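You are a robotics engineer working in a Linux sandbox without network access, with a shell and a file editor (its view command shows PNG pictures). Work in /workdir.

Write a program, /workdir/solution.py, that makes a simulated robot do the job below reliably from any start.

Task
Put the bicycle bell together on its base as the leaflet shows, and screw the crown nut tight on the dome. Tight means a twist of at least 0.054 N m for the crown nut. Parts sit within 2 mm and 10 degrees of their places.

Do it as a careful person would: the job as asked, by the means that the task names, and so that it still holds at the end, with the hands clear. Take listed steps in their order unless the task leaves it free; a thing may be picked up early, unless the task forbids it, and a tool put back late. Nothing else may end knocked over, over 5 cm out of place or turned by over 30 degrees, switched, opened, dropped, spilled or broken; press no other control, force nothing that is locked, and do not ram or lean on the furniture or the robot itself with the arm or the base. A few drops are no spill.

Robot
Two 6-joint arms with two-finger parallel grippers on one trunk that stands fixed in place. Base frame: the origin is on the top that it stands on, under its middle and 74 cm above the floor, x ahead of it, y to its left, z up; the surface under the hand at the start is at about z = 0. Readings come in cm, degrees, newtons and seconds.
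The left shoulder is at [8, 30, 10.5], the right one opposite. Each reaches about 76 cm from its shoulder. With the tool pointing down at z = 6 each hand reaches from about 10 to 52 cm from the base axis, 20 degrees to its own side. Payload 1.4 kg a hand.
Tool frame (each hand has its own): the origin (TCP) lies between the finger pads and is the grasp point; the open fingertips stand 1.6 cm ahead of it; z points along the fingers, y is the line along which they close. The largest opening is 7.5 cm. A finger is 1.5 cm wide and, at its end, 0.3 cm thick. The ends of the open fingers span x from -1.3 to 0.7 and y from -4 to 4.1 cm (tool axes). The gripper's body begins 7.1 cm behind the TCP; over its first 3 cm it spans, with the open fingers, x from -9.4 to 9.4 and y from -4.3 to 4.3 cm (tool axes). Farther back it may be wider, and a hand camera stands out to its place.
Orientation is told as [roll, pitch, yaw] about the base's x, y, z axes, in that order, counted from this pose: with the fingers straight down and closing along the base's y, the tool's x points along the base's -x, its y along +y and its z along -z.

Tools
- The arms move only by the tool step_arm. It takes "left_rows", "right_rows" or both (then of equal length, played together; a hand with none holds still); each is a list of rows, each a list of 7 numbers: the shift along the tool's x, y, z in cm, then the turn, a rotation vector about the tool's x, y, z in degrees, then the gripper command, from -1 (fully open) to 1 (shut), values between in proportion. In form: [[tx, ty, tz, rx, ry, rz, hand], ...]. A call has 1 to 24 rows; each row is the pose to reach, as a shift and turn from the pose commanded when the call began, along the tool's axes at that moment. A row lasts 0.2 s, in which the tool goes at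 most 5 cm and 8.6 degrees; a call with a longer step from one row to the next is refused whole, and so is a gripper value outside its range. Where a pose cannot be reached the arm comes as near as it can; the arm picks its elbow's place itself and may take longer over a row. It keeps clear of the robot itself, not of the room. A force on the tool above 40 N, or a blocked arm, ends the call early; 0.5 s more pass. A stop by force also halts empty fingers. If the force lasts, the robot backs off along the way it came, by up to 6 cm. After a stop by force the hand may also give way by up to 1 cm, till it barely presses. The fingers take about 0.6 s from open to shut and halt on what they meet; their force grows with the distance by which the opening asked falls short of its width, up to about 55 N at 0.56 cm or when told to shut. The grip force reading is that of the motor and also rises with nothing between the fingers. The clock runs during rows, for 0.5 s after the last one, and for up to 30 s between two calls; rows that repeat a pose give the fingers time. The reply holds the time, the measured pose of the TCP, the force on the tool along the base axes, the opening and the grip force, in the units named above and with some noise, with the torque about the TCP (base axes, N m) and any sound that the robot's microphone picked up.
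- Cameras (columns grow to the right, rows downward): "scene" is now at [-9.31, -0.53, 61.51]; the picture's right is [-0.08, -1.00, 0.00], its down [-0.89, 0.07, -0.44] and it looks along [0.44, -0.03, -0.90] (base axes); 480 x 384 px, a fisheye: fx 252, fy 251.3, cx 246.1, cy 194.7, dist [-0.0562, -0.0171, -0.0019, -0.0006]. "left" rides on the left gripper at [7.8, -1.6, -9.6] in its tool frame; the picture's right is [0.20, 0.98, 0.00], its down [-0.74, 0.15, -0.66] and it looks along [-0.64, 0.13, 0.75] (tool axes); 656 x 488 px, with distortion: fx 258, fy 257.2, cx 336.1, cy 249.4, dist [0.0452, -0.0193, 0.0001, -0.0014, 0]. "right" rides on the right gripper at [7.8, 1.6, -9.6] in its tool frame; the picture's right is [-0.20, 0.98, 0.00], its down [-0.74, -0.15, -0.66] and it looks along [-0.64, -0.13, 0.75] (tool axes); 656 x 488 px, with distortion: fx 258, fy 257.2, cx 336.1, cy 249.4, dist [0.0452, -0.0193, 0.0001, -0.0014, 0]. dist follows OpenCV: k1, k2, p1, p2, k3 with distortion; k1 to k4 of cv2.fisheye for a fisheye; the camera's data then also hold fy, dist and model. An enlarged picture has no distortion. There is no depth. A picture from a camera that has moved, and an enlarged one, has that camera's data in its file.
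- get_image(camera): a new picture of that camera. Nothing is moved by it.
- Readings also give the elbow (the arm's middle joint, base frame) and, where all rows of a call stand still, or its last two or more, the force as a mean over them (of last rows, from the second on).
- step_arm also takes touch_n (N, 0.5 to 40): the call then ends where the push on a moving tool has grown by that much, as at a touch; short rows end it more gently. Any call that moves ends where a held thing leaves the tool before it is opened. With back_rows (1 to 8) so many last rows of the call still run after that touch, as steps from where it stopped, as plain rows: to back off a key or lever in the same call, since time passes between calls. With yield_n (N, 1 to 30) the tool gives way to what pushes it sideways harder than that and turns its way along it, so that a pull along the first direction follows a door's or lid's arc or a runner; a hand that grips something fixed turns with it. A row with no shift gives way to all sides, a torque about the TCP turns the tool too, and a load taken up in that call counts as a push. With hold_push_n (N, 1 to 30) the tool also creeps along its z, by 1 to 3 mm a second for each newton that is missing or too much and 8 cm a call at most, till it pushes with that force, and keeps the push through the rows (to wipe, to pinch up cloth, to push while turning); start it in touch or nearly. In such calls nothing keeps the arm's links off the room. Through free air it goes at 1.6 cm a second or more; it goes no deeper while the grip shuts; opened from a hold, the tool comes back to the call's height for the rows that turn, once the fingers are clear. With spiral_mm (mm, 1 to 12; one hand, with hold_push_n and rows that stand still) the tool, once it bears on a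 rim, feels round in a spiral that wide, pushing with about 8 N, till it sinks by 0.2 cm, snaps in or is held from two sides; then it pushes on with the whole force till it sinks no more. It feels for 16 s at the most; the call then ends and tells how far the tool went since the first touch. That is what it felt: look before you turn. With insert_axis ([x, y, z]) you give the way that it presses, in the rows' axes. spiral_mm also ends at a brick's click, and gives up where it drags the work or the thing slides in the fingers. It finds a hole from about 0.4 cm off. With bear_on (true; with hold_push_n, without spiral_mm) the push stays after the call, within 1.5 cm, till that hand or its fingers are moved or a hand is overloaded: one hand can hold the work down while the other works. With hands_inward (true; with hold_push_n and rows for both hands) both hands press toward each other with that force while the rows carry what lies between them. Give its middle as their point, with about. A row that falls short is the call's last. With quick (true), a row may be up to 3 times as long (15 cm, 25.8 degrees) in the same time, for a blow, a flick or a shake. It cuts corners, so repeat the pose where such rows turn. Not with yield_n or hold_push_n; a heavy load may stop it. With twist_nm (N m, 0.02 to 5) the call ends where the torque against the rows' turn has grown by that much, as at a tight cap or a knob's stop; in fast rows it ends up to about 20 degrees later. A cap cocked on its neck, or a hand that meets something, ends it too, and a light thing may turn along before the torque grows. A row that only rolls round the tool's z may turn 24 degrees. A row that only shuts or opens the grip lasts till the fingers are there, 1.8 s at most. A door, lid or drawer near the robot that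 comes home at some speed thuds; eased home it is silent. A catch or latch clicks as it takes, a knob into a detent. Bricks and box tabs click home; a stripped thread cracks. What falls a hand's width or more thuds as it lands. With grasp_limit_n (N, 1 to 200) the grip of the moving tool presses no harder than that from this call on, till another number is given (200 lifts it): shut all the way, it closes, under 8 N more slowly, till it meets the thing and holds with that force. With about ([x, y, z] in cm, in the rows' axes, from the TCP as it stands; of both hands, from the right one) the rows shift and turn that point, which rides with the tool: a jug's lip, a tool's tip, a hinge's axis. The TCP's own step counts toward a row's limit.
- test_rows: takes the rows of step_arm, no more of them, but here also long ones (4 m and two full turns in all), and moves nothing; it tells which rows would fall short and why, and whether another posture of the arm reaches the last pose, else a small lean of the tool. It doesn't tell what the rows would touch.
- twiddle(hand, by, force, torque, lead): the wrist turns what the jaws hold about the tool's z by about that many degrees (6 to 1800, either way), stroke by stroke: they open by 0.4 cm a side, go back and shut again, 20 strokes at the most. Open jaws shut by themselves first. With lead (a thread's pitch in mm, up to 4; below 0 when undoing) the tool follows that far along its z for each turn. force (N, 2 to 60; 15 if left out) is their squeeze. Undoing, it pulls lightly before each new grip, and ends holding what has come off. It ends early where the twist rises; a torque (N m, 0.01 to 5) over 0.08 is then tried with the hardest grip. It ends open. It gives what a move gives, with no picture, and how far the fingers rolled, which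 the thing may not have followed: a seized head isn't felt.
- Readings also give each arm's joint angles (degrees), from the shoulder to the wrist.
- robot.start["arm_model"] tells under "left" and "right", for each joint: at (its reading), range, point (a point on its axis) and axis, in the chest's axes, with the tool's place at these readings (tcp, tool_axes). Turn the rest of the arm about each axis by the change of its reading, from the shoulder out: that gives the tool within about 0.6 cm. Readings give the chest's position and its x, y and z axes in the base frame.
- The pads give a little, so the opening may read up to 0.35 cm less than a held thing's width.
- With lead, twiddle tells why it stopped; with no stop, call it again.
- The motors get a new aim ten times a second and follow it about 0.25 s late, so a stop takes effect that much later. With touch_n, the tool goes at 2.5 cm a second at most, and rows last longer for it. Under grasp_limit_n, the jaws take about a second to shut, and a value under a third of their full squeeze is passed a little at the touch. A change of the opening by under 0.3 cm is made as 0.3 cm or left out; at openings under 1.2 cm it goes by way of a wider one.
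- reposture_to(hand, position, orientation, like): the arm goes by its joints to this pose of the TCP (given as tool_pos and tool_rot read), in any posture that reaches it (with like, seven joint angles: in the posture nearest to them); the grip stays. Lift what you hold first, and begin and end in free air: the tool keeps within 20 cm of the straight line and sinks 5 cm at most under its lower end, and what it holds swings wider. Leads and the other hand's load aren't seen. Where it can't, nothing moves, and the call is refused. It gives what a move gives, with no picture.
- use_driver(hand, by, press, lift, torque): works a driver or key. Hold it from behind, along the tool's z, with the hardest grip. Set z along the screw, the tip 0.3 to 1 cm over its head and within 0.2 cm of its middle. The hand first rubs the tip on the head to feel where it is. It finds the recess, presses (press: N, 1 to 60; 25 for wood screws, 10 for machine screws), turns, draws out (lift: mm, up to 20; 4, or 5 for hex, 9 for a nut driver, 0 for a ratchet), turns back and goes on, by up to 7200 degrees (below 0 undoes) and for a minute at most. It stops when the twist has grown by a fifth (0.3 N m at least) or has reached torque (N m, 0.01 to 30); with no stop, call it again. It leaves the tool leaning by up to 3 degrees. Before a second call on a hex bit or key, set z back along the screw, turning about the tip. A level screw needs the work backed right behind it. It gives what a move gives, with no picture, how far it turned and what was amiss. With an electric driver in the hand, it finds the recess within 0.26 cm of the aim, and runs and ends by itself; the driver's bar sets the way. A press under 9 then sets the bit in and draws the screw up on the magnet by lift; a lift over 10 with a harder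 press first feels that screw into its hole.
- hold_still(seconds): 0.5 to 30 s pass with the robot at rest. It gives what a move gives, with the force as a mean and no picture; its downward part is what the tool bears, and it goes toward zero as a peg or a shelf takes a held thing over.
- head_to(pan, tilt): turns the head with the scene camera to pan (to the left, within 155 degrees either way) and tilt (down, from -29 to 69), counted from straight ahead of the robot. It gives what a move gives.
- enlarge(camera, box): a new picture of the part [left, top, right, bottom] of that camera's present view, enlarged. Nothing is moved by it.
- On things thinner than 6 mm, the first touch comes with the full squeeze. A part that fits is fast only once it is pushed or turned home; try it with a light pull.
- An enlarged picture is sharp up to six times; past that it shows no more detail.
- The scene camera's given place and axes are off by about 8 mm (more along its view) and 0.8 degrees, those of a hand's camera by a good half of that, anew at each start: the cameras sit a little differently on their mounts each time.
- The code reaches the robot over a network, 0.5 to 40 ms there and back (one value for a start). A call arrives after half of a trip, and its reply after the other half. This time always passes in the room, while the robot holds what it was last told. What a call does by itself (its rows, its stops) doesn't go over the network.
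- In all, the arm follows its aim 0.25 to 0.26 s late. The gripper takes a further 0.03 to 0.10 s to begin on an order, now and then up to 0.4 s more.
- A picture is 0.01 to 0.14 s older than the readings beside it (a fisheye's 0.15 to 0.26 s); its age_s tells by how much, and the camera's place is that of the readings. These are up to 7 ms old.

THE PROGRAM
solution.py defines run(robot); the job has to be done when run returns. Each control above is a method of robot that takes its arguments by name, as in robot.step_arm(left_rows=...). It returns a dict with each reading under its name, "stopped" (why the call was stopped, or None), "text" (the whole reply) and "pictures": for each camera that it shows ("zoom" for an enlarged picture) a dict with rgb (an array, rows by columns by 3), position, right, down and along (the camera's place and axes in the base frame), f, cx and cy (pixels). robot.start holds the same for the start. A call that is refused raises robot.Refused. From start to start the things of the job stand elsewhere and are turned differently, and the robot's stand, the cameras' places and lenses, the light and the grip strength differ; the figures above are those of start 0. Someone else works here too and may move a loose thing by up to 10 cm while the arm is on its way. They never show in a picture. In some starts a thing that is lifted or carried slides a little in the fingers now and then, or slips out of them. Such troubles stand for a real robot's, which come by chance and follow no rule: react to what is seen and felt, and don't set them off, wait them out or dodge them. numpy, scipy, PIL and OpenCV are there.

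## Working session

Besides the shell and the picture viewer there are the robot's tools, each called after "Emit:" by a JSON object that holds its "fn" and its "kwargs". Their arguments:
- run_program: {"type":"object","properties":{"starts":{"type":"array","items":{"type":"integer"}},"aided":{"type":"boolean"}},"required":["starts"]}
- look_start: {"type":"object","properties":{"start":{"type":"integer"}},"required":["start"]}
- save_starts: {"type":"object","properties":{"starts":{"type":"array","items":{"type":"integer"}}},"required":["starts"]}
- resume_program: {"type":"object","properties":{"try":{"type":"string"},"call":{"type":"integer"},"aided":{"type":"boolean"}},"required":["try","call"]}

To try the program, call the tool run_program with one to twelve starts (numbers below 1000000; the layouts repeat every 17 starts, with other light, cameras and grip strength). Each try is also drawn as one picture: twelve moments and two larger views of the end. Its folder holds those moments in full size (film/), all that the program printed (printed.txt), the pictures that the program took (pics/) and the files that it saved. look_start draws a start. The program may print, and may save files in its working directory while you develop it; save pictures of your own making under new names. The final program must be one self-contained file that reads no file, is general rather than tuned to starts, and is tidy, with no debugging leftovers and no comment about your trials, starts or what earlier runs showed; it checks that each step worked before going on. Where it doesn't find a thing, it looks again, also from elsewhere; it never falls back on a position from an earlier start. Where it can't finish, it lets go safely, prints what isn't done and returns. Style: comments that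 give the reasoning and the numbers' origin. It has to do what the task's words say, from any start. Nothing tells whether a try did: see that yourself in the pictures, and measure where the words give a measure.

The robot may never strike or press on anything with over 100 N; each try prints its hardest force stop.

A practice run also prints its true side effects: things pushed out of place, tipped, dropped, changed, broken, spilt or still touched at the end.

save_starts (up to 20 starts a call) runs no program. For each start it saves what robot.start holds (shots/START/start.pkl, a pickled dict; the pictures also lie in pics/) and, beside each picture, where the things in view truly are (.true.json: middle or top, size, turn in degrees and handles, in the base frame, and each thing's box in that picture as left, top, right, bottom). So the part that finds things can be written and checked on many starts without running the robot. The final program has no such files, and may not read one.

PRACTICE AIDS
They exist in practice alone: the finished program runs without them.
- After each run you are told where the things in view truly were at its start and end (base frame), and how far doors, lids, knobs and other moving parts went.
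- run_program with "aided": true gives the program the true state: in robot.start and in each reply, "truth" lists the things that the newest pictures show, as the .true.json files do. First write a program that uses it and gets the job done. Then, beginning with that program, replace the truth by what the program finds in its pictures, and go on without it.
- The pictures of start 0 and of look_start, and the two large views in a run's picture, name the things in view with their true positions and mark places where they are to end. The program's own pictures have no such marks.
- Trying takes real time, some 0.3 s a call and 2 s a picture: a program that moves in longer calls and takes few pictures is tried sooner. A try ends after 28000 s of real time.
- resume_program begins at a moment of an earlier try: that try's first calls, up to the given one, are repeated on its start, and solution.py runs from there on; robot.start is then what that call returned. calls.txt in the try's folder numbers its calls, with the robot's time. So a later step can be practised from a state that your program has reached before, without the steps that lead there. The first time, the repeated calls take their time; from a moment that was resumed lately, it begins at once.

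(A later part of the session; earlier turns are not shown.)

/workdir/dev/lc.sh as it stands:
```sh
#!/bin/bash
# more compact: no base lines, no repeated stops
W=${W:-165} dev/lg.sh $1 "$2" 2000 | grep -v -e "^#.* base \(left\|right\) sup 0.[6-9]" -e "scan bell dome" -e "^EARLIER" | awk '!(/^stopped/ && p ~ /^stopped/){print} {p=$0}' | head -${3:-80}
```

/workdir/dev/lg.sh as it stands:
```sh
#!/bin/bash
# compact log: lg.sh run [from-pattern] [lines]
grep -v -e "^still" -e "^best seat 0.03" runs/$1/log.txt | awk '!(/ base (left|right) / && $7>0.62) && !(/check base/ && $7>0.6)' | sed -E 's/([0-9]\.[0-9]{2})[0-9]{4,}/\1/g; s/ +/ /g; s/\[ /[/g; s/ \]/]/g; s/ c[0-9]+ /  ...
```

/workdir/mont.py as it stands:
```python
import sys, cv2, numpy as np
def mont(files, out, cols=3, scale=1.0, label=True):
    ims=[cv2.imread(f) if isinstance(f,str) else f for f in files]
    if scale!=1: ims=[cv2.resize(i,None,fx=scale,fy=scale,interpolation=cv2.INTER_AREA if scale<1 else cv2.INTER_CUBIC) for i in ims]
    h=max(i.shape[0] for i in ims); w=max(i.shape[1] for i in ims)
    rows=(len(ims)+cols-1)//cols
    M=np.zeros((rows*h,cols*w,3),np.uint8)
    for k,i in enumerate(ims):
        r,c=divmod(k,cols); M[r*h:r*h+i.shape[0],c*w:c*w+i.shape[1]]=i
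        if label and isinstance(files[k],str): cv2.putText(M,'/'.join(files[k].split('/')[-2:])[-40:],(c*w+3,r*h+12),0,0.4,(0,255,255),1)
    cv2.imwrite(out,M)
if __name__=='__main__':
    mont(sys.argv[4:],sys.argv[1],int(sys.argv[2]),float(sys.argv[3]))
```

View /workdir/v.png

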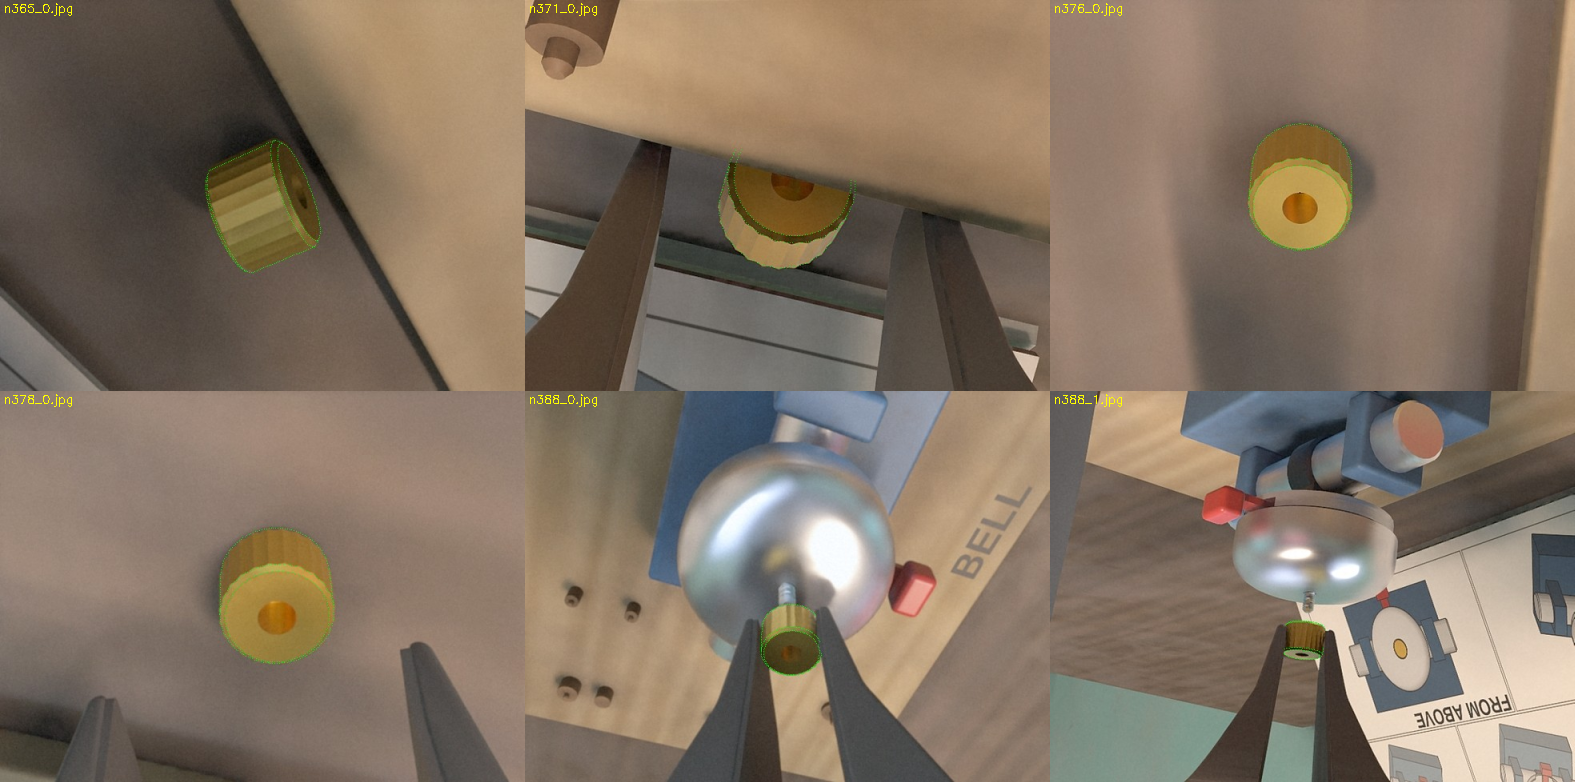

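```bash
cd /workdir/runs/028_start179; python3 ../../mont.py /workdir/v.png 3 0.8 n074_0.jpg n078_0.jpg n080_0.jpg n102_0.jpg n108_0.jpg n118_0.jpg; head -30 log.txt | cut -c1-150; cd ..; for r in 028_start180 028_start190; do echo == $r; grep -e TROUBLE -e "^PLAN" -e "lay down" -e "grasped" -e touch $r/log.txt | cut -c1-170 | head -40; done
```

```text
#1 t0 c1 find base  sup 0.77 n 264 [ 1.96 -0.63  0.4  -0.55 -0.43  0.89]
#2 t0 c1 board 0.8088089326563624 sup 0.79 n 1000 [-0.01 -0.   -0.   -0.05  0.2  -0.04]
origin 0.9501789763769278 [-0.2  -0.12  0.27]
#3 t0 c2 leaflet  sup 0.98 n 316 [-1.77  5.31  0.45  0.13  0.26 33.63]
#4 t8 c2 check base  sup 0.76 n 261 [ 0.02 -0.   -0.    0.   -0.    0.03]
#5 t8 c4 scan thumb lever 1.08 sup 0.77 n 250 [ 6.54 13.52 -5.42 -0.61 -1.42 -0.38]
#6 t8 c7 scan double gear 1.39 sup 0.77 n 184 [-0.92 13.56 -5.67  0.82 -3.03  7.  ]
#7 t8 c8 scan keeper link 1.15 sup 0.93 n 107 [-0.96  8.51 -5.47 -0.45 -0.99  0.06]
#8 t8 c16 scan rotor arm 1.09 sup 0.84 n 206 [ -7.27  -3.26  -6.27  -0.02   0.67 115.79]
#9 t8 c19 scan first striker ring 1.82 sup 0.90 n 80 [ -6.13 -13.56  -5.46  -1.93  -8.14 -11.32]
#10 t8 c20 scan second striker ring 1.62 sup 0.85 n 105 [ -6.09  -8.57  -5.59  -0.14  -2.91 -12.72]
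#11 t8 c21 scan bell dome 0.52 sup 0.66 n 149 [  1.11 -10.81  -6.15  -1.09   2.17  -2.96]
#12 t8 c23 scan crown nut 1.52 sup 0.89 n 76 [  8.39 -22.83  -7.16  -0.49  -1.69   2.79]
#13 t8 c29 scan lever spring 0.53 sup 0.71 n 81 [-10.06  14.26  -5.95  86.82 -87.06 -55.53]
#14 t36 c29 fingers left sup 0.87 n 289 [-0.32  0.45  0.29 -0.19 -0.29 -0.13]
#15 t40 c29 base left sup 0.81 n 375 [ 0.53  0.72 -0.62  1.41  0.91 -0.34]
#16 t43 c30 base left sup 0.78 n 362 [-0.09 -0.    0.4   0.12 -0.36 -0.42]
#17 t47 c30 base left sup 0.82 n 373 [-0.11  0.09  0.01  0.32  0.25  0.05]
#18 t50 c30 base left sup 0.79 n 354 [-0.14 -0.03  0.02  0.16 -0.22 -0.01]
#19 t57 c30 fingers right sup 0.86 n 296 [-0.22 -0.15  0.21 -0.19 -0.52  0.24]
#20 t60 c30 base right sup 0.77 n 338 [-0.04  1.07  1.08  4.37 -1.16 -1.87]
#21 t62 c31 base right sup 0.79 n 369 [-0.06 -0.07 -0.04  0.05  1.   -0.36]
#22 t67 c31 base right sup 0.77 n 387 [-0.11 -0.04  0.03 -0.07 -0.03 -0.05]
#23 t70 c31 base right sup 0.78 n 368 [-0.02 -0.01 -0.05  0.2  -0.07 -0.01]
#24 t74 c31 check base  sup 0.76 n 261 [ 0.02 -0.   -0.    0.   -0.    0.02]
still thumb lever 1.08
still double gear 1.35
still keeper link 1.15
still rotor arm 1.1
still first striker ring 1.47
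== 028_start180
PLAN thumb lever right m2.91 sl0.0 pl1.4 [34.61  6.53  1.72] t0 [-0. -5. 90.] [ 0. -5. 90.] [-2.65  0.03  0.32]
TROUBLE thumb lever the fingers don't get around the thumb lever
PLAN thumb lever right m2.81 sl0.0 pl1.4 [35.05  6.61  1.72] t0 [-0. -5.  0.] [ 0. -5.  0.] [-2.61  0.    0.12]
grasped 1.35 1.4 [0.08 0.   0.04 0.2  0.06 0.09]
TROUBLE lever spring the right hand stopped short (out of reach)
TROUBLE lever spring no hand can take the lever spring as it lies
PLAN lever spring right m-1.90 sl0.25 pl0.4 [ 38.82 -17.63   0.54] t24 [ -1. -13. -25.] TURN [-0.53  0.02  0.2 ]
TROUBLE lever spring the lever spring isn't where it was seen
PLAN lever spring right m-1.75 sl0.25 pl0.4 [ 38.86 -17.67   0.48] t22 [  1. -15. -26.] TURN [0.07 0.02 0.2 ]
grasped 0.49 0.58 [-0.    0.14 -0.02 -0.4  -0.33  1.68]
lay down lever spring [29.23 13.66  1.91] 2.3629742527119655
PLAN lever spring left m1.87 sl0.0 pl0.9 [29.88 14.17  0.03] t0 [-11.   0.   7.] [-11.   0.   9.] [ 0.   -0.02  0.18]
   touch [-0.13 -0.1  -0.02] [-0.24 -0.11  0.46] [-0.4  2.5 13.6]
grasped 0.53 0.58 [ 0.11  0.16 -0.12  0.28 -0.48 -0.06]
TROUBLE lever spring the left hand stopped short (stopped in row 2 (left hand): the held thing left the tool; the commanded pose is now the measured one)
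PLAN double gear right m3.26 sl0.0 pl1.4 [27.22  6.6   1.53] t0 [ 0. -0.  7.] [ 0.  0. 97.] [0.   0.   0.25]
grasped 1.72 1.8 [-0.07  0.    0.02 -0.2   0.06 -0.16]
PLAN thumb lever right m3.06 sl0.0 pl1.4 [26.82 -6.92  7.2 ] t0 [ 0. -0. 97.] [ 0.  0. 90.] [-2.65  0.    0.32]
grasped 0.79 0.91 [ 0.01  0.04 -0.06  0.24  0.22  0.21]
PLAN keeper link right m3.05 sl0.0 pl1.4 [27.13  1.5   1.72] t0 [ 0. -0. 90.] [ 0.  0. 49.] [ 0.    0.   -0.04]
grasped 2.77 2.88 [ 0.05 -0.14 -0.12 -0.47  0.24  0.12]
PLAN rotor arm right m2.99 sl0.0 pl1.4 [14.64  4.57  0.03] t0 [ -0.   0. 157.] [ 0.  0. 90.] [0.   0.   0.85]
grasped 1.06 1.11 [-0.06  0.03 -0.05  0.46  0.12 -0.27]
PLAN first striker ring right m3.25 sl0.0 pl1.4 [ 21.92 -15.43   1.71] t0 [-0.  0.  0.] [  0.   0. 105.] [ 0.    0.   -0.04]
grasped 1.22 1.3 [-0.09  0.09 -0.01  0.04  0.12  0.42]
PLAN second striker ring right m3.26 sl0.0 pl1.4 [ 21.95 -20.44   1.71] t0 [-0.  0.  8.] [ 0.  0. 90.] [ 0.    0.   -0.04]
grasped 1.22 1.3 [ 0.04 -0.06 -0.03 -0.13 -0.18  0.14]
PLAN bell dome right m3.22 sl0.0 pl1.4 [ 31.99 -29.74   0.02] t0 [ 0.  0. -4.] [ 0.  0. 60.] [0.   0.   0.17]
grasped 5.68 5.8 [-0.08  0.03  0.03  0.2  -0.17  0.56]
PLAN crown nut right m3.14 sl0.0 pl1.4 [34.87 -9.12  0.91] t0 [-0. -0. 30.] [  0.   0. 105.] [0.   0.   0.17]
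grasped 1.32 1.42 [ 0.02 -0.14 -0.03 -0.   -0.22 -0.04]
== 028_start190
PLAN thumb lever left m2.89 sl0.0 pl1.4 [34.68 11.04  1.73] t0 [-0. -0. -1.] [ 0.  0. -1.] [-2.65  0.    0.12]
grasped 1.32 1.4 [-0.05 -0.03  0.05 -0.08 -0.09 -0.41]
PLAN lever spring right m1.53 sl0.0 pl1.4 [36.79  1.1   0.91] t0 [ -0.   5. 111.] [-0.  5.  9.] [0.58 0.   0.12]
TROUBLE lever spring the right hand stopped short (stopped in row 1 (right hand): the force on the tool passed its limit at 40 N (the readings are from after the stop); t
PLAN lever spring left m1.56 sl0.0 pl1.4 [36.42  1.34  0.93] t0 [ -6.  -0. -69.] [-6.  0.  9.] [ 0.6  -0.02  0.12]
   touch [ 0.   -0.03  0.  ] [-0.1  -0.18  0.56] [ 2.7 -3.4  9.9]
grasped 0.49 0.58 [-0.15  0.14 -0.18 -0.47  0.24  0.12]
PLAN double gear right m3.06 sl0.0 pl1.4 [27.18 11.1   1.53] t0 [ -0.   0. 145.] [ 0.  0. 96.] [0.   0.   0.25]
grasped 1.72 1.8 [ 0.08 -0.03  0.02  0.02  0.05 -0.07]
PLAN keeper link right m3.00 sl0.0 pl1.4 [27.11  6.13  1.74] t0 [-0. -0. 89.] [ 0.  0. 48.] [ 0.    0.   -0.04]
grasped 2.77 2.88 [-0.03  0.   -0.07  0.17  0.4  -0.05]
TROUBLE keeper link the keeper link doesn't go on
lay down keeper link [ 32.04 -14.02   2.65] 0.0
PLAN keeper link right m2.98 sl0.0 pl1.4 [ 32.46 -13.56   0.92] t0 [  0.   0. -30.] [ 0.  0. 48.] [0.   0.   0.04]
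   touch [-0.02  0.09  0.  ] [-0.48 -0.07  0.45] [ 0.6 -1.7 12.7]
grasped 2.77 2.88 [ 0.15  0.09 -0.17  0.49 -0.01 -0.3 ]
PLAN rotor arm right m2.98 sl0.0 pl1.4 [16.18 -2.8   0.02] t1 [-1. -6. 73.] [ 0. -5. 89.] [0.03 0.   0.85]
grasped 1.06 1.11 [-0.04  0.01  0.   -0.01 -0.26  0.02]
PLAN first striker ring right m3.11 sl0.0 pl1.4 [ 21.58 -15.79   1.74] t0 [ 0.  0. 10.] [  0.   0. 120.] [ 0.    0.   -0.04]
grasped 1.22 1.3 [ 0.02  0.02 -0.01  0.11 -0.22 -0.16]
PLAN second striker ring right m3.19 sl0.0 pl1.4 [ 21.66 -10.76   1.71] t0 [-0.  0. -2.] [ 0.  0. 90.] [ 0.    0.   -0.04]
grasped 1.19 1.3 [-0.15 -0.07  0.06  0.03 -0.02 -0.15]
PLAN bell dome right m3.19 sl0.0 pl1.4 [ 29.15 -23.39   0.02] t0 [-0. -0. 13.] [  0.   0. 119.] [0.   0.   0.17]
grasped 5.68 5.8 [-0.07 -0.17  0.01  0.04 -0.14  0.14]
PLAN crown nut left m2.82 sl0.0 pl1.4 [35.59 18.7   0.03] t0 [-0. -0.  6.] [   0.    0. -121.] [0.   0.   0.17]
grasped 1.32 1.42 [-0.07  0.23 -0.03  0.19 -0.03 -0.25]
```

View /workdir/v.png

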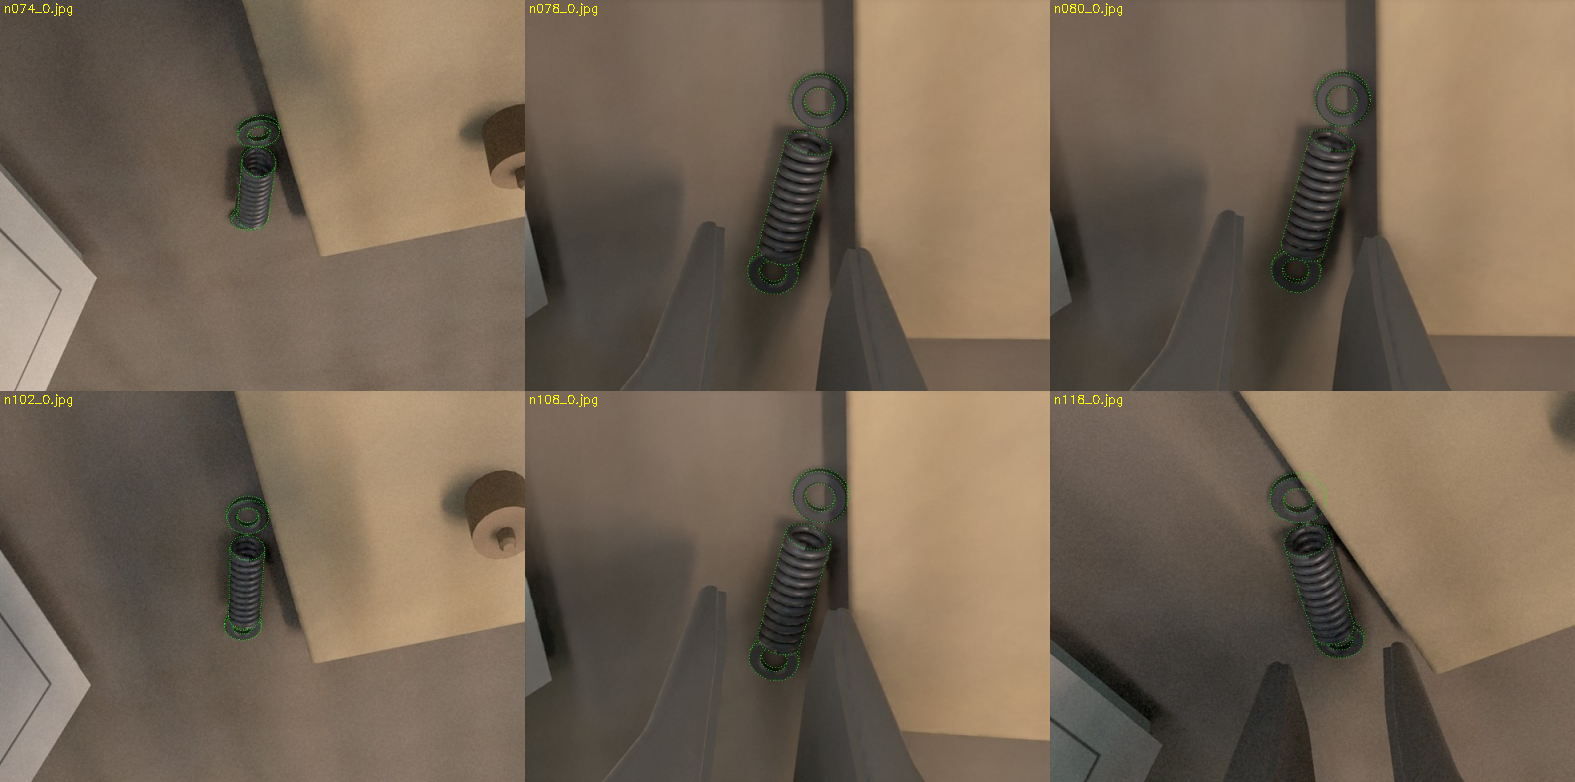

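```bash
cd /workdir; dev/lc.sh 028_start190 "PLAN lever spring" 24; echo; dev/lc.sh 028_start190 "PLAN keeper link" 62 | grep -v orient
```

```text
PLAN lever spring right m1.53 sl0.0 pl1.4 [36.79 1.1 0.91] t0 [-0. 5. 111.] [-0. 5. 9.] [0.58 0. 0.12]
#63 t163 orient right sup 0.53 n 185 [-0.03 -0.03 -0.08 -0.58 0.62 0.05]
#64 t163 part lever spring sup 0.71 n 345 [0.09 0.49 0.22 -0.02 0.02 -0.01]
 slide [-0.03 0.09 -0.22]
#65 t166 orient right sup 0.47 n 179 [-0.2 0.02 -0.11 0.35 0.48 0.06]
#66 t166 part lever spring sup 0.73 n 339 [0.18 0.08 0.04 -0. 0.02 -0.02]
 slide [-0.02 0.07 -0.14]
 miss [-0.08 0.27 -0.98] False 0.0
#67 t168 orient right sup 0.50 n 187 [-0.21 -0.01 -0.13 0.68 0.43 0.]
#68 t168 part lever spring sup 0.74 n 339 [-0.05 0.03 0.05 -0.01 0.01 0.17]
 slide [-0.01 0.05 -0.11]
 miss [-0.03 -0.1 -1.07] False 0.0
#69 t175 orient right sup 0.50 n 168 [-0.17 -0.05 -0.2 -0.06 1. -0.09]
#70 t175 part lever spring sup 0.74 n 335 [-0.08 -0.02 0.06 -0.01 0.02 -0.03]
 slide [-0.02 0.08 -0.14]
 miss [0.06 0.03 -0.19] True 0.0
stopped ['time_s: 176.5', "right joints allow a turn about the tool's z of: [180.0, -60.0]", 'stops so far: 1, the hardest at 40 N', 'stopped in row 1 (right hand): 
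TROUBLE lever spring the right hand stopped short (stopped in row 1 (right hand): the force on the tool passed its limit at 40 N (the readings are from after the sto
#73 t192 orient right sup 0.55 n 227 [-0.06 -0.07 0.1 0.24 0.04 -0.18]
#74 t192 inspect lever spring 0.83 t0 sup 0.76 n 339 [0.27 0.09 0.09 -0.02 0.02 111.35]
PLAN lever spring left m1.56 sl0.0 pl1.4 [36.42 1.34 0.93] t0 [-6. -0. -69.] [-6. 0. 9.] [0.6 -0.02 0.12]
#75 t210 orient left sup 0.85 n 243 [-0.09 0.14 0. -0.08 0.23 0.05]
#76 t210 part lever spring sup 0.82 n 340 [0.3 0.32 0.13 0.02 0.01 0.13]
 slide [0.04 -0.06 -0.14]

PLAN keeper link right m3.00 sl0.0 pl1.4 [27.11 6.13 1.74] t0 [-0. -0. 89.] [0. 0. 48.] [0. 0. -0.04]
#158 t389 part keeper link sup 0.98 n 375 [-0.03 0.02 0.03 -0.01 -0.01 -0.11]
 slide [0. 0.02 -0.03]
#160 t391 part keeper link sup 0.97 n 338 [-0. -0.01 0.05 -0. 0.01 -0.02]
 slide [0.01 0.04 -0.07]
 miss [-0.1 -0.12 -1.05] False 0.0
#162 t393 part keeper link sup 0.98 n 296 [-0.01 -0.03 0.04 0. 0.01 0.03]
 slide [0.01 0.05 -0.06]
 miss [-0.08 -0.11 0.] False 0.0
#164 t396 part keeper link sup 0.96 n 296 [-0. 0. 0.06 0.01 0.01 0.06]
 slide [0.01 0.07 -0.1]
 miss [-0.06 0.05 0.07] False 0.0
grasped 2.77 2.88 [-0.03 0. -0.07 0.17 0.4 -0.05]
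stand by left 0.39 29.38
oracle right hand would fall short: row 1, 2, 3, 4, 5, 6, 7, 8 (row 1: the arm would meet the other arm; short by 1.2 cm and 7.0 degrees; another posture of the arm 
stand by left 4.19 34.05
#167 t410 watch keeper link sup 0.94 n 507 [-0.03 -0.06 -0.14 -0.53 -0.34 0.04]
#168 t410 watch keeper link sup 0.94 n 507 [0. -0.05 0.02 -0.42 -0.1 -0.05]
 at [0.11 0.11 -3.22] 0.52 in hand [0. -0.05 0.02 -0.43 -0.1 -0.04] lag [0.04 -0.03 0.16] [0. 0. -0.2] 2.77
best seat 0.15 0.12 [0. 0. 0.] 0.59
#171 t417 watch keeper link sup 0.94 n 474 [-0.09 0.13 0.1 0.3 -0.18 0.15]
 at [-0.09 -0.2 -1.58] 0.33 in hand [-0. 0. 0. 0.14 -0.02 -0.01] lag [0.02 -0.03 0.12] [-0.7 -1.6 0.2] 2.77
#174 t423 watch keeper link sup 0.93 n 462 [-0.04 0.11 -0.03 -0.14 -0.02 -0.04]
 at [-0.02 -0.06 -0.39] 0.18 in hand [-0. 0. -0. -0.14 0.01 -0.06] lag [0.03 -0.01 0.01] [0.8 1.1 0.3] 2.77
#177 t429 watch keeper link sup 0.94 n 460 [-0.01 0.02 -0.01 0.09 0.05 0.]
 at [0.01 0.01 -0.51] 0.13 in hand [-0. -0. 0. 0.06 0.05 0.] lag [0.07 0.04 0.04] [-0.2 -0.5 0.] 2.77
#180 t430 watch keeper link sup 0.94 n 461 [-0.06 -0. 0.06 -0.1 -0.13 0.06]
 at [0.01 0.02 -0.34] 0.08 in hand [0. -0. 0. -0.11 -0.07 0.02] lag [0.1 -0.02 0.21] [1.6 2. 7.4] 2.77
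#183 t432 watch keeper link sup 0.94 n 461 [0.03 0.04 0.07 0.14 0.05 0.01]
 at [0.02 0.02 -0.33] 0.32 in hand [0. -0.01 0.01 0.04 0.03 0.01] lag [0.04 -0.04 0.34] [1.9 0.8 11.1] 2.77
#186 t436 watch keeper link sup 0.93 n 460 [0.02 0.01 0.03 -0.07 0.02 -0.01]
 at [0.02 0.02 -0.31] 0.44 in hand [-0. 0. -0. -0.07 -0.01 -0.02] lag [-0. -0.07 0.47] [1.4 1.6 11.7] 2.77
#189 t440 watch keeper link sup 0.94 n 458 [0.07 -0. 0.01 0.06 0.04 -0.25]
 at [0.02 0.02 -0.31] 0.39 in hand [-0. 0. -0. 0.04 -0. -0.08] lag [-0.07 -0.04 0.49] [1.5 0.4 12.] 2.77
best seat 0.15 0.12 [0. 0. 0.] 0.46
#192 t442 watch keeper link sup 0.93 n 459 [-0. -0. 0. -0.04 0.01 -0.02]
 at [0.03 0.02 -0.32] 0.38 in hand [-0. -0. 0. -0.05 0. 0.01] lag [-0.1 -0.07 0.5] [1. 0.1 11.8] 2.77
#195 t443 watch keeper link sup 0.94 n 458 [0.01 0.01 -0. 0.02 0.01 0.02]
 at [0.03 0.02 -0.32] 0.40 in hand [0. 0. -0. 0.02 0.01 0.04] lag [-0.14 -0.1 0.5] [-0.1 0.1 11.7] 2.77
#198 t447 watch keeper link sup 0.94 n 458 [0. 0.01 0.03 0.07 -0. 0.]
 at [0.03 0.02 -0.31] 0.37 in hand [-0. 0. 0. 0.06 -0.01 0.02] lag [-0.17 -0.12 0.47] [1. 1.3 13.1] 2.77
#201 t451 watch keeper link sup 0.94 n 458 [0.02 0.01 0. 0.02 -0.01 -0.01]
 at [0.03 0.01 -0.31] 0.46 in hand [0. 0. -0. -0. 0. 0.] lag [-0.22 -0.14 0.49] [0.2 0.8 14.1] 2.77
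best seat 0.15 0.12 [0. 0. 0.] 0.53
#204 t453 watch keeper link sup 0.94 n 458 [-0.03 -0. 0.01 0.02 -0.04 0.05]
 at [0.03 0.02 -0.31] 0.42 in hand [-0. -0. 0.01 0.01 -0.04 0.04] lag [-0.22 -0.18 0.48] [-0.9 -0.8 13.1] 2.77
#207 t454 watch keeper link sup 0.93 n 458 [-0. 0. -0. -0.12 0.01 -0.05]
 at [0.03 0.01 -0.31] 0.45 in hand [-0. 0. -0. -0.11 0.01 -0.05] lag [-0.25 -0.21 0.49] [0.2 -0.3 12.] 2.77
#210 t458 watch keeper link sup 0.93 n 461 [-0.05 0.02 -0.02 0.01 0.03 0.14]
 at [0.03 0.01 -0.31] 0.58 in hand [0. 0.01 -0.01 0.03 0.03 0.06] lag [-0.25 -0.27 0.51] [0.6 0.3 12.4] 2.77
#213 t463 watch keeper link sup 0.94 n 462 [0.06 0.02 -0.02 0.17 -0.07 -0.09]
 at [0.03 0.01 -0.32] 0.57 in hand [0. 0. -0. 0.19 -0.04 -0.07] lag [-0.33 -0.25 0.52] [0.6 1.1 11.3] 2.77
best seat 0.15 0.12 [0. 0. 0.] 0.61
#216 t464 watch keeper link sup 0.94 n 461 [-0. -0. 0. -0. 0.01 0.02]
 at [0.03 0.01 -0.32] 0.57 in hand [-0. -0. 0. -0. 0.02 0.03] lag [-0.36 -0.27 0.5] [0.4 1.6 10.8] 2.77
#219 t465 watch keeper link sup 0.94 n 460 [-0.03 -0. 0. -0.06 0.01 0.01]
 at [0.03 0.01 -0.33] 0.63 in hand [0. -0. 0.01 -0.06 0. 0.01] lag [-0.37 -0.31 0.5] [-0.5 -1.6 9.5] 2.77
#222 t470 watch keeper link sup 0.94 n 461 [-0.01 0.01 0.03 0.08 0.03 0.01]
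```

```bash
cd /workdir; dev/lc.sh 028_start183 "PLAN keeper link" 44 | grep -v orient; echo; dev/lc.sh 028_start180 "PLAN thumb lever" 50
```

```text
PLAN keeper link right m2.52 sl0.0 pl1.4 [32.25 6.21 1.73] t0 [-0. -0. 90.] [0. 0. 49.] [0. 0. -0.04]
#136 t323 part keeper link sup 0.96 n 375 [0.27 -0.06 0.27 -0.03 -0. 0.03]
 slide [0.03 0.16 -0.27]
#138 t325 part keeper link sup 0.96 n 362 [-0.02 -0.09 0.14 -0.05 0.01 -0.12]
 slide [0.03 0.19 -0.3]
 miss [0.04 -0.05 -0.97] False 0.0
#140 t330 part keeper link sup 0.88 n 336 [-0.08 -0.01 0.19 -0.05 0. 0.24]
 slide [0.03 0.23 -0.32]
 miss [-0.14 0.01 -0.14] False 0.0
#142 t336 part keeper link sup 0.83 n 369 [-0.12 -0.04 0.17 -0.05 -0. 0.13]
 slide [0.03 0.23 -0.33]
 miss [-0.14 -0.08 -0.11] False 0.0
#144 t339 part keeper link sup 0.83 n 368 [-0.04 -0.14 0.18 -0.04 0. -0.08]
 slide [0.03 0.23 -0.33]
 miss [-0.05 -0.05 -0.01] False 0.0
grasped 2.78 2.88 [-0.09 -0.04 -0.08 -0.23 -0.01 -0.]
stand by left 0.48 30.65
oracle right hand would fall short: row 1, 2, 3, 4, 5, 6, 7, 8 (row 1: the arm would meet the other arm; short by 1.1 cm and 6.0 degrees; another posture of the arm 
stand by left 4.20 35.20
#147 t353 watch keeper link sup 0.91 n 504 [-0.14 -0.08 -0.03 -0.4 -0.32 -0.2]
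#148 t353 watch keeper link sup 0.91 n 504 [0. -0.14 0.11 -0.58 -0.42 -0.35]
 at [0.19 0.02 -3.33] 1.12 in hand [0. -0.14 0.11 -0.63 -0.43 -0.36] lag [-0.02 -0.04 0.17] [0.1 0.7 -0.2] 2.78
TROUBLE keeper link the keeper link can't go in as it is held
lay down keeper link [20.01 6.23 1.77] 8.53e-07
#151 t392 inspect keeper link 1.70 t0 sup 0.95 n 375 [0.06 -0.2 -0.43 0.05 -0. -0.3]
PLAN keeper link right m2.79 sl0.0 pl1.4 [20.06 5.67 0.03] t0 [-0. -0. 90.] [0. 0. 49.] [0. 0. 0.04]
#153 t398 part keeper link sup 0.97 n 375 [-0.05 -0. -0.05 0.04 -0. 0.06]
 slide [-0. -0.02 0.03]
#155 t401 part keeper link sup 0.97 n 375 [0.1 0.08 -0.05 0.06 -0. -0.06]
 slide [-0.01 -0.04 0.07]
 miss [-0.05 0.09 -0.93] False 0.15
#157 t405 part keeper link sup 0.98 n 375 [0.11 0.08 -0.07 0.06 -0. -0.14]
 slide [-0.01 -0.07 0.1]
 miss [0.1 -0.03 0.04] False 0.15
 touch [-0.07 0.09 -0.11] [-0.01 -0.04 0.43] [0.9 3. 8.7]

PLAN thumb lever right m2.91 sl0.0 pl1.4 [34.61 6.53 1.72] t0 [-0. -5. 90.] [0. -5. 90.] [-2.65 0.03 0.32]
#30 t101 orient right sup 0.98 n 136 [0. 0.04 0.03 0.02 0.13 -0.17]
#31 t101 part thumb lever sup 0.77 n 256 [0.49 -0.09 0.2 0.01 0.01 0.07]
 slide [0.06 0.12 -0.2]
#32 t104 orient right sup 0.98 n 139 [-0. 0. 0. 0. 0.08 -0.09]
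#33 t104 part thumb lever sup 0.73 n 259 [-0.01 -0.1 0.13 -0.01 0.01 0.09]
 slide [0.06 0.15 -0.23]
 miss [-0.03 -0.01 -1.46] True 0.0
TROUBLE thumb lever the fingers don't get around the thumb lever
#36 t111 scan lever spring 0.53 sup 0.70 n 92 [14.73 3.91 -6.69 95.32 -100.39 -46.94]
#37 t123 orient right sup 0.82 n 180 [0.19 0.01 0.11 0.38 0.01 0.17]
#38 t123 inspect thumb lever 1.05 t0 sup 0.76 n 258 [0.67 0.08 0.02 -0.02 -0.01 0.09]
PLAN thumb lever right m2.81 sl0.0 pl1.4 [35.05 6.61 1.72] t0 [-0. -5. 0.] [0. -5. 0.] [-2.61 0. 0.12]
#39 t133 orient right sup 0.86 n 200 [0.17 -0.2 0.07 0.15 0.01 0.06]
#40 t133 part thumb lever sup 0.72 n 246 [-0.45 -0.07 -0.03 -0.03 0. 0.15]
 slide [-0.02 0. 0.03]
#41 t138 orient right sup 0.88 n 176 [0.06 -0.01 0.13 0.25 -0.04 0.04]
#42 t138 part thumb lever sup 0.69 n 243 [0.01 0.03 0.07 -0.03 0. -0.11]
 slide [0.05 -0.01 -0.06]
 miss [0.12 0.02 -0.76] False 0.0
#43 t144 orient right sup 0.89 n 156 [0.08 -0.04 0.04 0.1 0.02 0.01]
#44 t144 part thumb lever sup 0.68 n 235 [-0.02 -0. 0.01 -0.01 -0. 0.02]
 slide [0.03 -0. -0.03]
 miss [0.04 -0.03 0.03] False 0.0
grasped 1.35 1.4 [0.08 0. 0.04 0.2 0.06 0.09]
stand by left 6.56 34.38
#47 t155 watch thumb lever sup 0.72 n 351 [-0.04 0.01 0.09 -0.51 -0.17 -0.09]
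#48 t155 watch thumb lever sup 0.72 n 354 [-0.02 -0. 0.09 -0.6 0.12 -0.13]
 at [0.08 0.06 -3.9] 0.68 in hand [-0.02 -0. 0.09 -0.58 0.1 -0.17] lag [-0.09 -0.06 -0.03] [-0.3 0.1 -0.9] 1.35
#51 t158 watch thumb lever sup 0.70 n 337 [-0.03 -0.02 -0.01 -0.03 0.02 -0.12]
 at [0.04 -0. -2.05] 0.31 in hand [-0.01 0. 0.01 0.05 0.15 -0.09] lag [-0.1 -0.02 -0.07] [-0.3 0.9 0.5] 1.35
#54 t161 watch thumb lever sup 0.71 n 313 [0.02 -0.03 -0.01 0.12 -0.27 0.15]
 at [-0.02 0.02 -1.06] 0.19 in hand [0.01 -0. -0.01 0.11 -0.18 0.12] lag [-0.07 -0.03 -0.04] [-0.1 -0.8 0.2] 1.35
#57 t162 watch thumb lever sup 0.71 n 313 [0.04 -0.04 0.02 0.02 -0.08 -0.11]
 at [-0.02 0.01 -0.69] 0.19 in hand [0. -0. -0. -0.04 0.05 -0.06] lag [-0.09 -0.01 -0.] [-0.4 -1.1 -0.2] 1.35
#60 t164 watch thumb lever sup 0.72 n 301 [-0. 0.02 -0.01 -0.11 0.11 0.01]
 at [-0.01 0.02 -0.19] 0.19 in hand [0. 0. -0. -0.07 0.11 0.03] lag [-0.07 -0.06 0.11] [0.1 -0.1 1.5] 1.35
#63 t165 watch thumb lever sup 0.71 n 293 [0.01 -0. -0.02 -0.03 0.1 -0.1]
 at [-0. 0.02 -0.06] 0.22 in hand [0. 0. -0. 0.04 0.09 -0.06] lag [-0.08 -0.07 0.1] [0. 0.2 0.3] 1.35
#66 t168 watch thumb lever sup 0.73 n 394 [0.02 -0.01 0. -0.19 0.07 0.79]
FINAL thumb lever [0.02 -0.01 0. -0.19 0.07 0.79] 0.73
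#68 t177 scan lever spring 0.54 sup 0.70 n 97 [14.96 8.6 -6.69 96.69 -99.25 -47.26]
#69 t190 orient right sup 1.00 n 168 [0. -0.04 -0.05 -0.06 -0.07 0.06]
#70 t190 inspect lever spring 0.02 t117 sup 0.68 n 341 [0.84 -0.55 0.91 98.51 -82.46 -62.91]
#71 t216 orient right sup 0.00 n 0 [0. 0. 0. 0. 0. 0.]
#72 t216 inspect lever spring 0.02 t129 sup 0.56 n 330 [-0.06 -1.59 -0.14 -23.35 -153.49 -73.57]
#73 t227 orient right sup 0.00 n 0 [0. 0. 0. 0. 0. 0.]
#74 t227 inspect lever spring 0.00 t135 sup 0.51 n 329 [-0.64 -0.63 0.51 -4.31 -164.51 -68.66]
#75 t244 orient left sup 0.85 n 295 [0.07 -0.01 0.11 -0.28 -0.17 0.]
#76 t244 inspect lever spring 0.01 t148 sup 0.65 n 236 [-2.05 1.89 1.35 -13.81 -169.42 -47.87]
```

```bash
cd /workdir/runs/028_start190; ls n18* n19* n2[0-2]* | tr '\n' ' '; python3 ../../mont.py /workdir/v.png 2 1.2 n180_0.jpg n180_1.jpg n216_0.jpg n216_1.jpg; grep -A12 -n "TROUBLE keeper" log.txt | head -0; cd ../..; dev/lc.sh 028_start190 "lay down keeper link" 50 | grep -e " at " -e FINAL -e grasped
```

```text
n180.pkl n180_0.jpg n180_1.jpg n192.pkl n192_0.jpg n192_1.jpg n204.pkl n204_0.jpg n204_1.jpg n216.pkl n216_0.jpg n216_1.jpg n227.pkl n227_0.jpg n229.pkl n229_0.jpg grasped 2.77 2.88 [0.15 0.09 -0.17 0.49 -0.01 -0.3]
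 at [0.24 0.32 -3.29] 0.74 in hand [-0. -0.22 0.09 -0.53 0.09 0.49] lag [-0.03 -0.06 -0.08] [0.4 0.9 0.9] 2.77
 at [-0.08 -0.01 -3.26] 0.17 in hand [0. 0. -0. 0.08 0.06 0.01] lag [0.04 -0.01 -0.14] [1.2 1.6 0.] 2.77
 at [-0.1 -0.04 -1.46] 0.16 in hand [-0. -0. 0. -0.04 -0.05 -0.09] lag [0.06 -0.01 -0.11] [2. 0.7 0.5] 2.77
 at [-0.09 -0.16 -0.59] 0.30 in hand [0. -0. -0. -0.02 0. 0.08] lag [0.02 0.09 -0.06] [-0.7 -1. 0.3] 2.77
 at [-0.06 -0.1 -0.54] 0.30 in hand [0. -0. 0. -0. -0.1 -0.06] lag [0.03 0.12 0.] [-0.7 -0.6 -0.1] 2.77
 at [-0. 0.01 -0.38] 0.14 in hand [0. 0.01 -0.01 -0.16 0.03 0.03] lag [0.05 0.05 -0.13] [0.2 0.7 1.1] 2.77
 at [0.01 0.02 -0.16] 0.10 in hand [0. -0. 0. 0.1 0. -0.06] lag [-0.08 0.1 -0.1] [0.5 0.6 0.4] 2.77
 at [0.01 0.03 -0.13] 0.13 in hand [-0. -0.01 0.01 -0.01 0.02 -0.01] lag [-0.09 0.06 -0.1] [1.7 2.1 2.] 2.77
FINAL keeper link [0.02 -0.02 0.01 0.06 0.01 -0.09] 0.94
```

View /workdir/v.png

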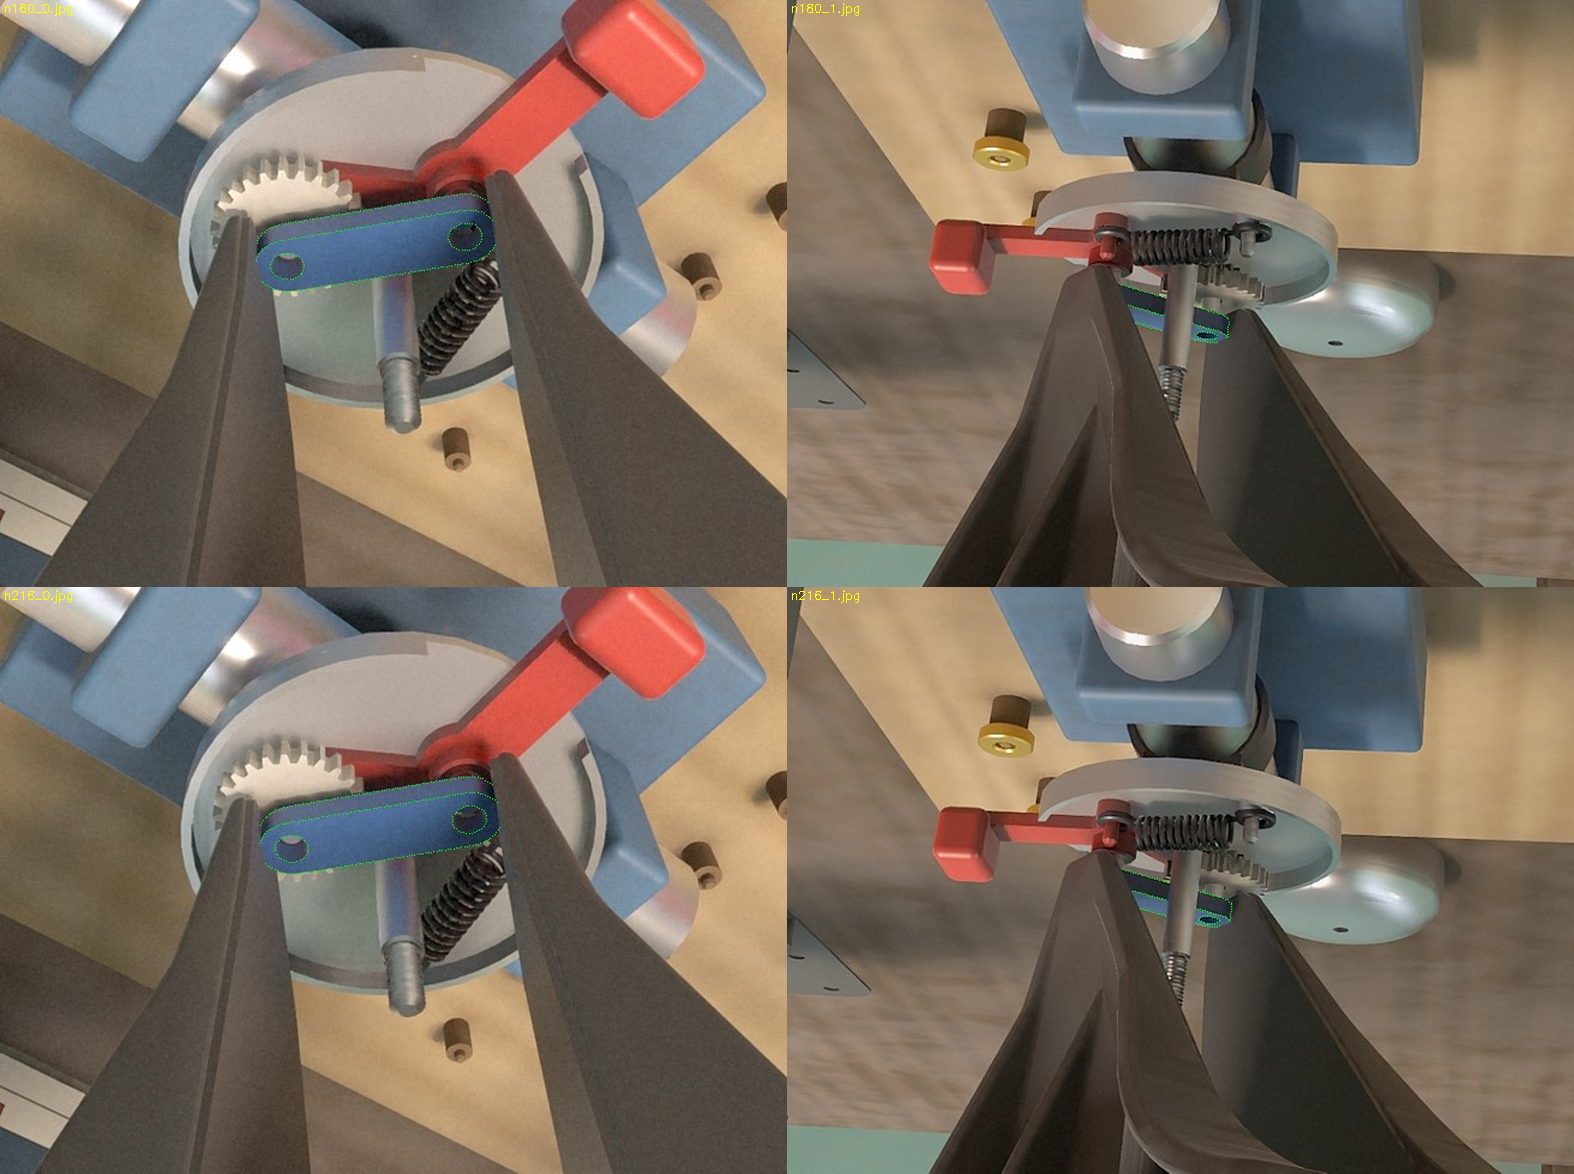

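```bash
cd /workdir; cat dev/i1.py; grep -n "" runs/028_start180/calls.txt | sed -n '1,3p'; awk '{print}' runs/028_start180/calls.txt | sed -n '60,82p' | cut -c1-220; python3 dev/i1.py 028_start180 100 112
```

```text
exec(open('/workdir/dev/env.py').read())
def trail(run):
    f=open(run+'/sights.pkl','rb'); out=[]
    while True:
        try: out+=pickle.load(f)[-1]
        except EOFError: return out
if __name__=='__main__':
    st=int(sys.argv[1].split('start')[1])%17; F=Fake(st); ch={s:Chain(F.start,s) for s in('left','right')}
    for side,a,t in trail('/workdir/runs/'+sys.argv[1]):
        if float(sys.argv[2])<t<float(sys.argv[3]): T=ch[side].forward(a)[0][0]; print(side,t,apply(T,TIP*UP).round(2),Rotation.from_matrix(T[:3,:3]@FINGERS_DOWN).as_euler('xyz',degrees=True).round(1),a.round(1))
1:1 1.9 s head_to
2:2 1.9 s get_image
3:3 2.0 s enlarge
60 70.8 s test_rows
61 73.9 s step_arm
62 73.9 s enlarge
63 74.0 s enlarge
64 74.1 s enlarge
65 74.1 s enlarge
66 74.2 s enlarge
67 74.2 s enlarge
68 74.2 s enlarge
69 74.3 s enlarge
70 74.3 s enlarge
71 74.4 s enlarge
72 81.8 s test_rows
73 85.8 s step_arm
74 85.8 s enlarge
75 85.9 s enlarge
76 90.5 s test_rows
77 94.5 s step_arm
78 96.0 s step_arm
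79 96.1 s test_rows
80 101.4 s step_arm
81 101.4 s test_rows
82 101.5 s enlarge
right 101.4 [31.48  7.54  5.11] [-0.1 -6.5 94.4] [ 57.6  47.3  50.3  77.1  86.2 -36.6]
right 102.8 [32.14  7.51  3.21] [-0.1 -6.4 94.4] [ 56.9  48.2  53.2  73.5  86.2 -37.3]
right 103.8 [32.14  7.5   3.56] [-0.2 -6.4 94.4] [ 57.   48.1  52.5  74.2  86.3 -37.3]
right 105.4 [32.14  7.48  5.16] [-0.2 -6.5 94.4] [ 56.9  48.4  48.3  78.   86.2 -37.3]
right 110.8 [ 24.19 -39.98  12.52] [ 0.3 -0.   0.1] [-24.   -5.3 106.   79.4  89.7 -24.1]
```

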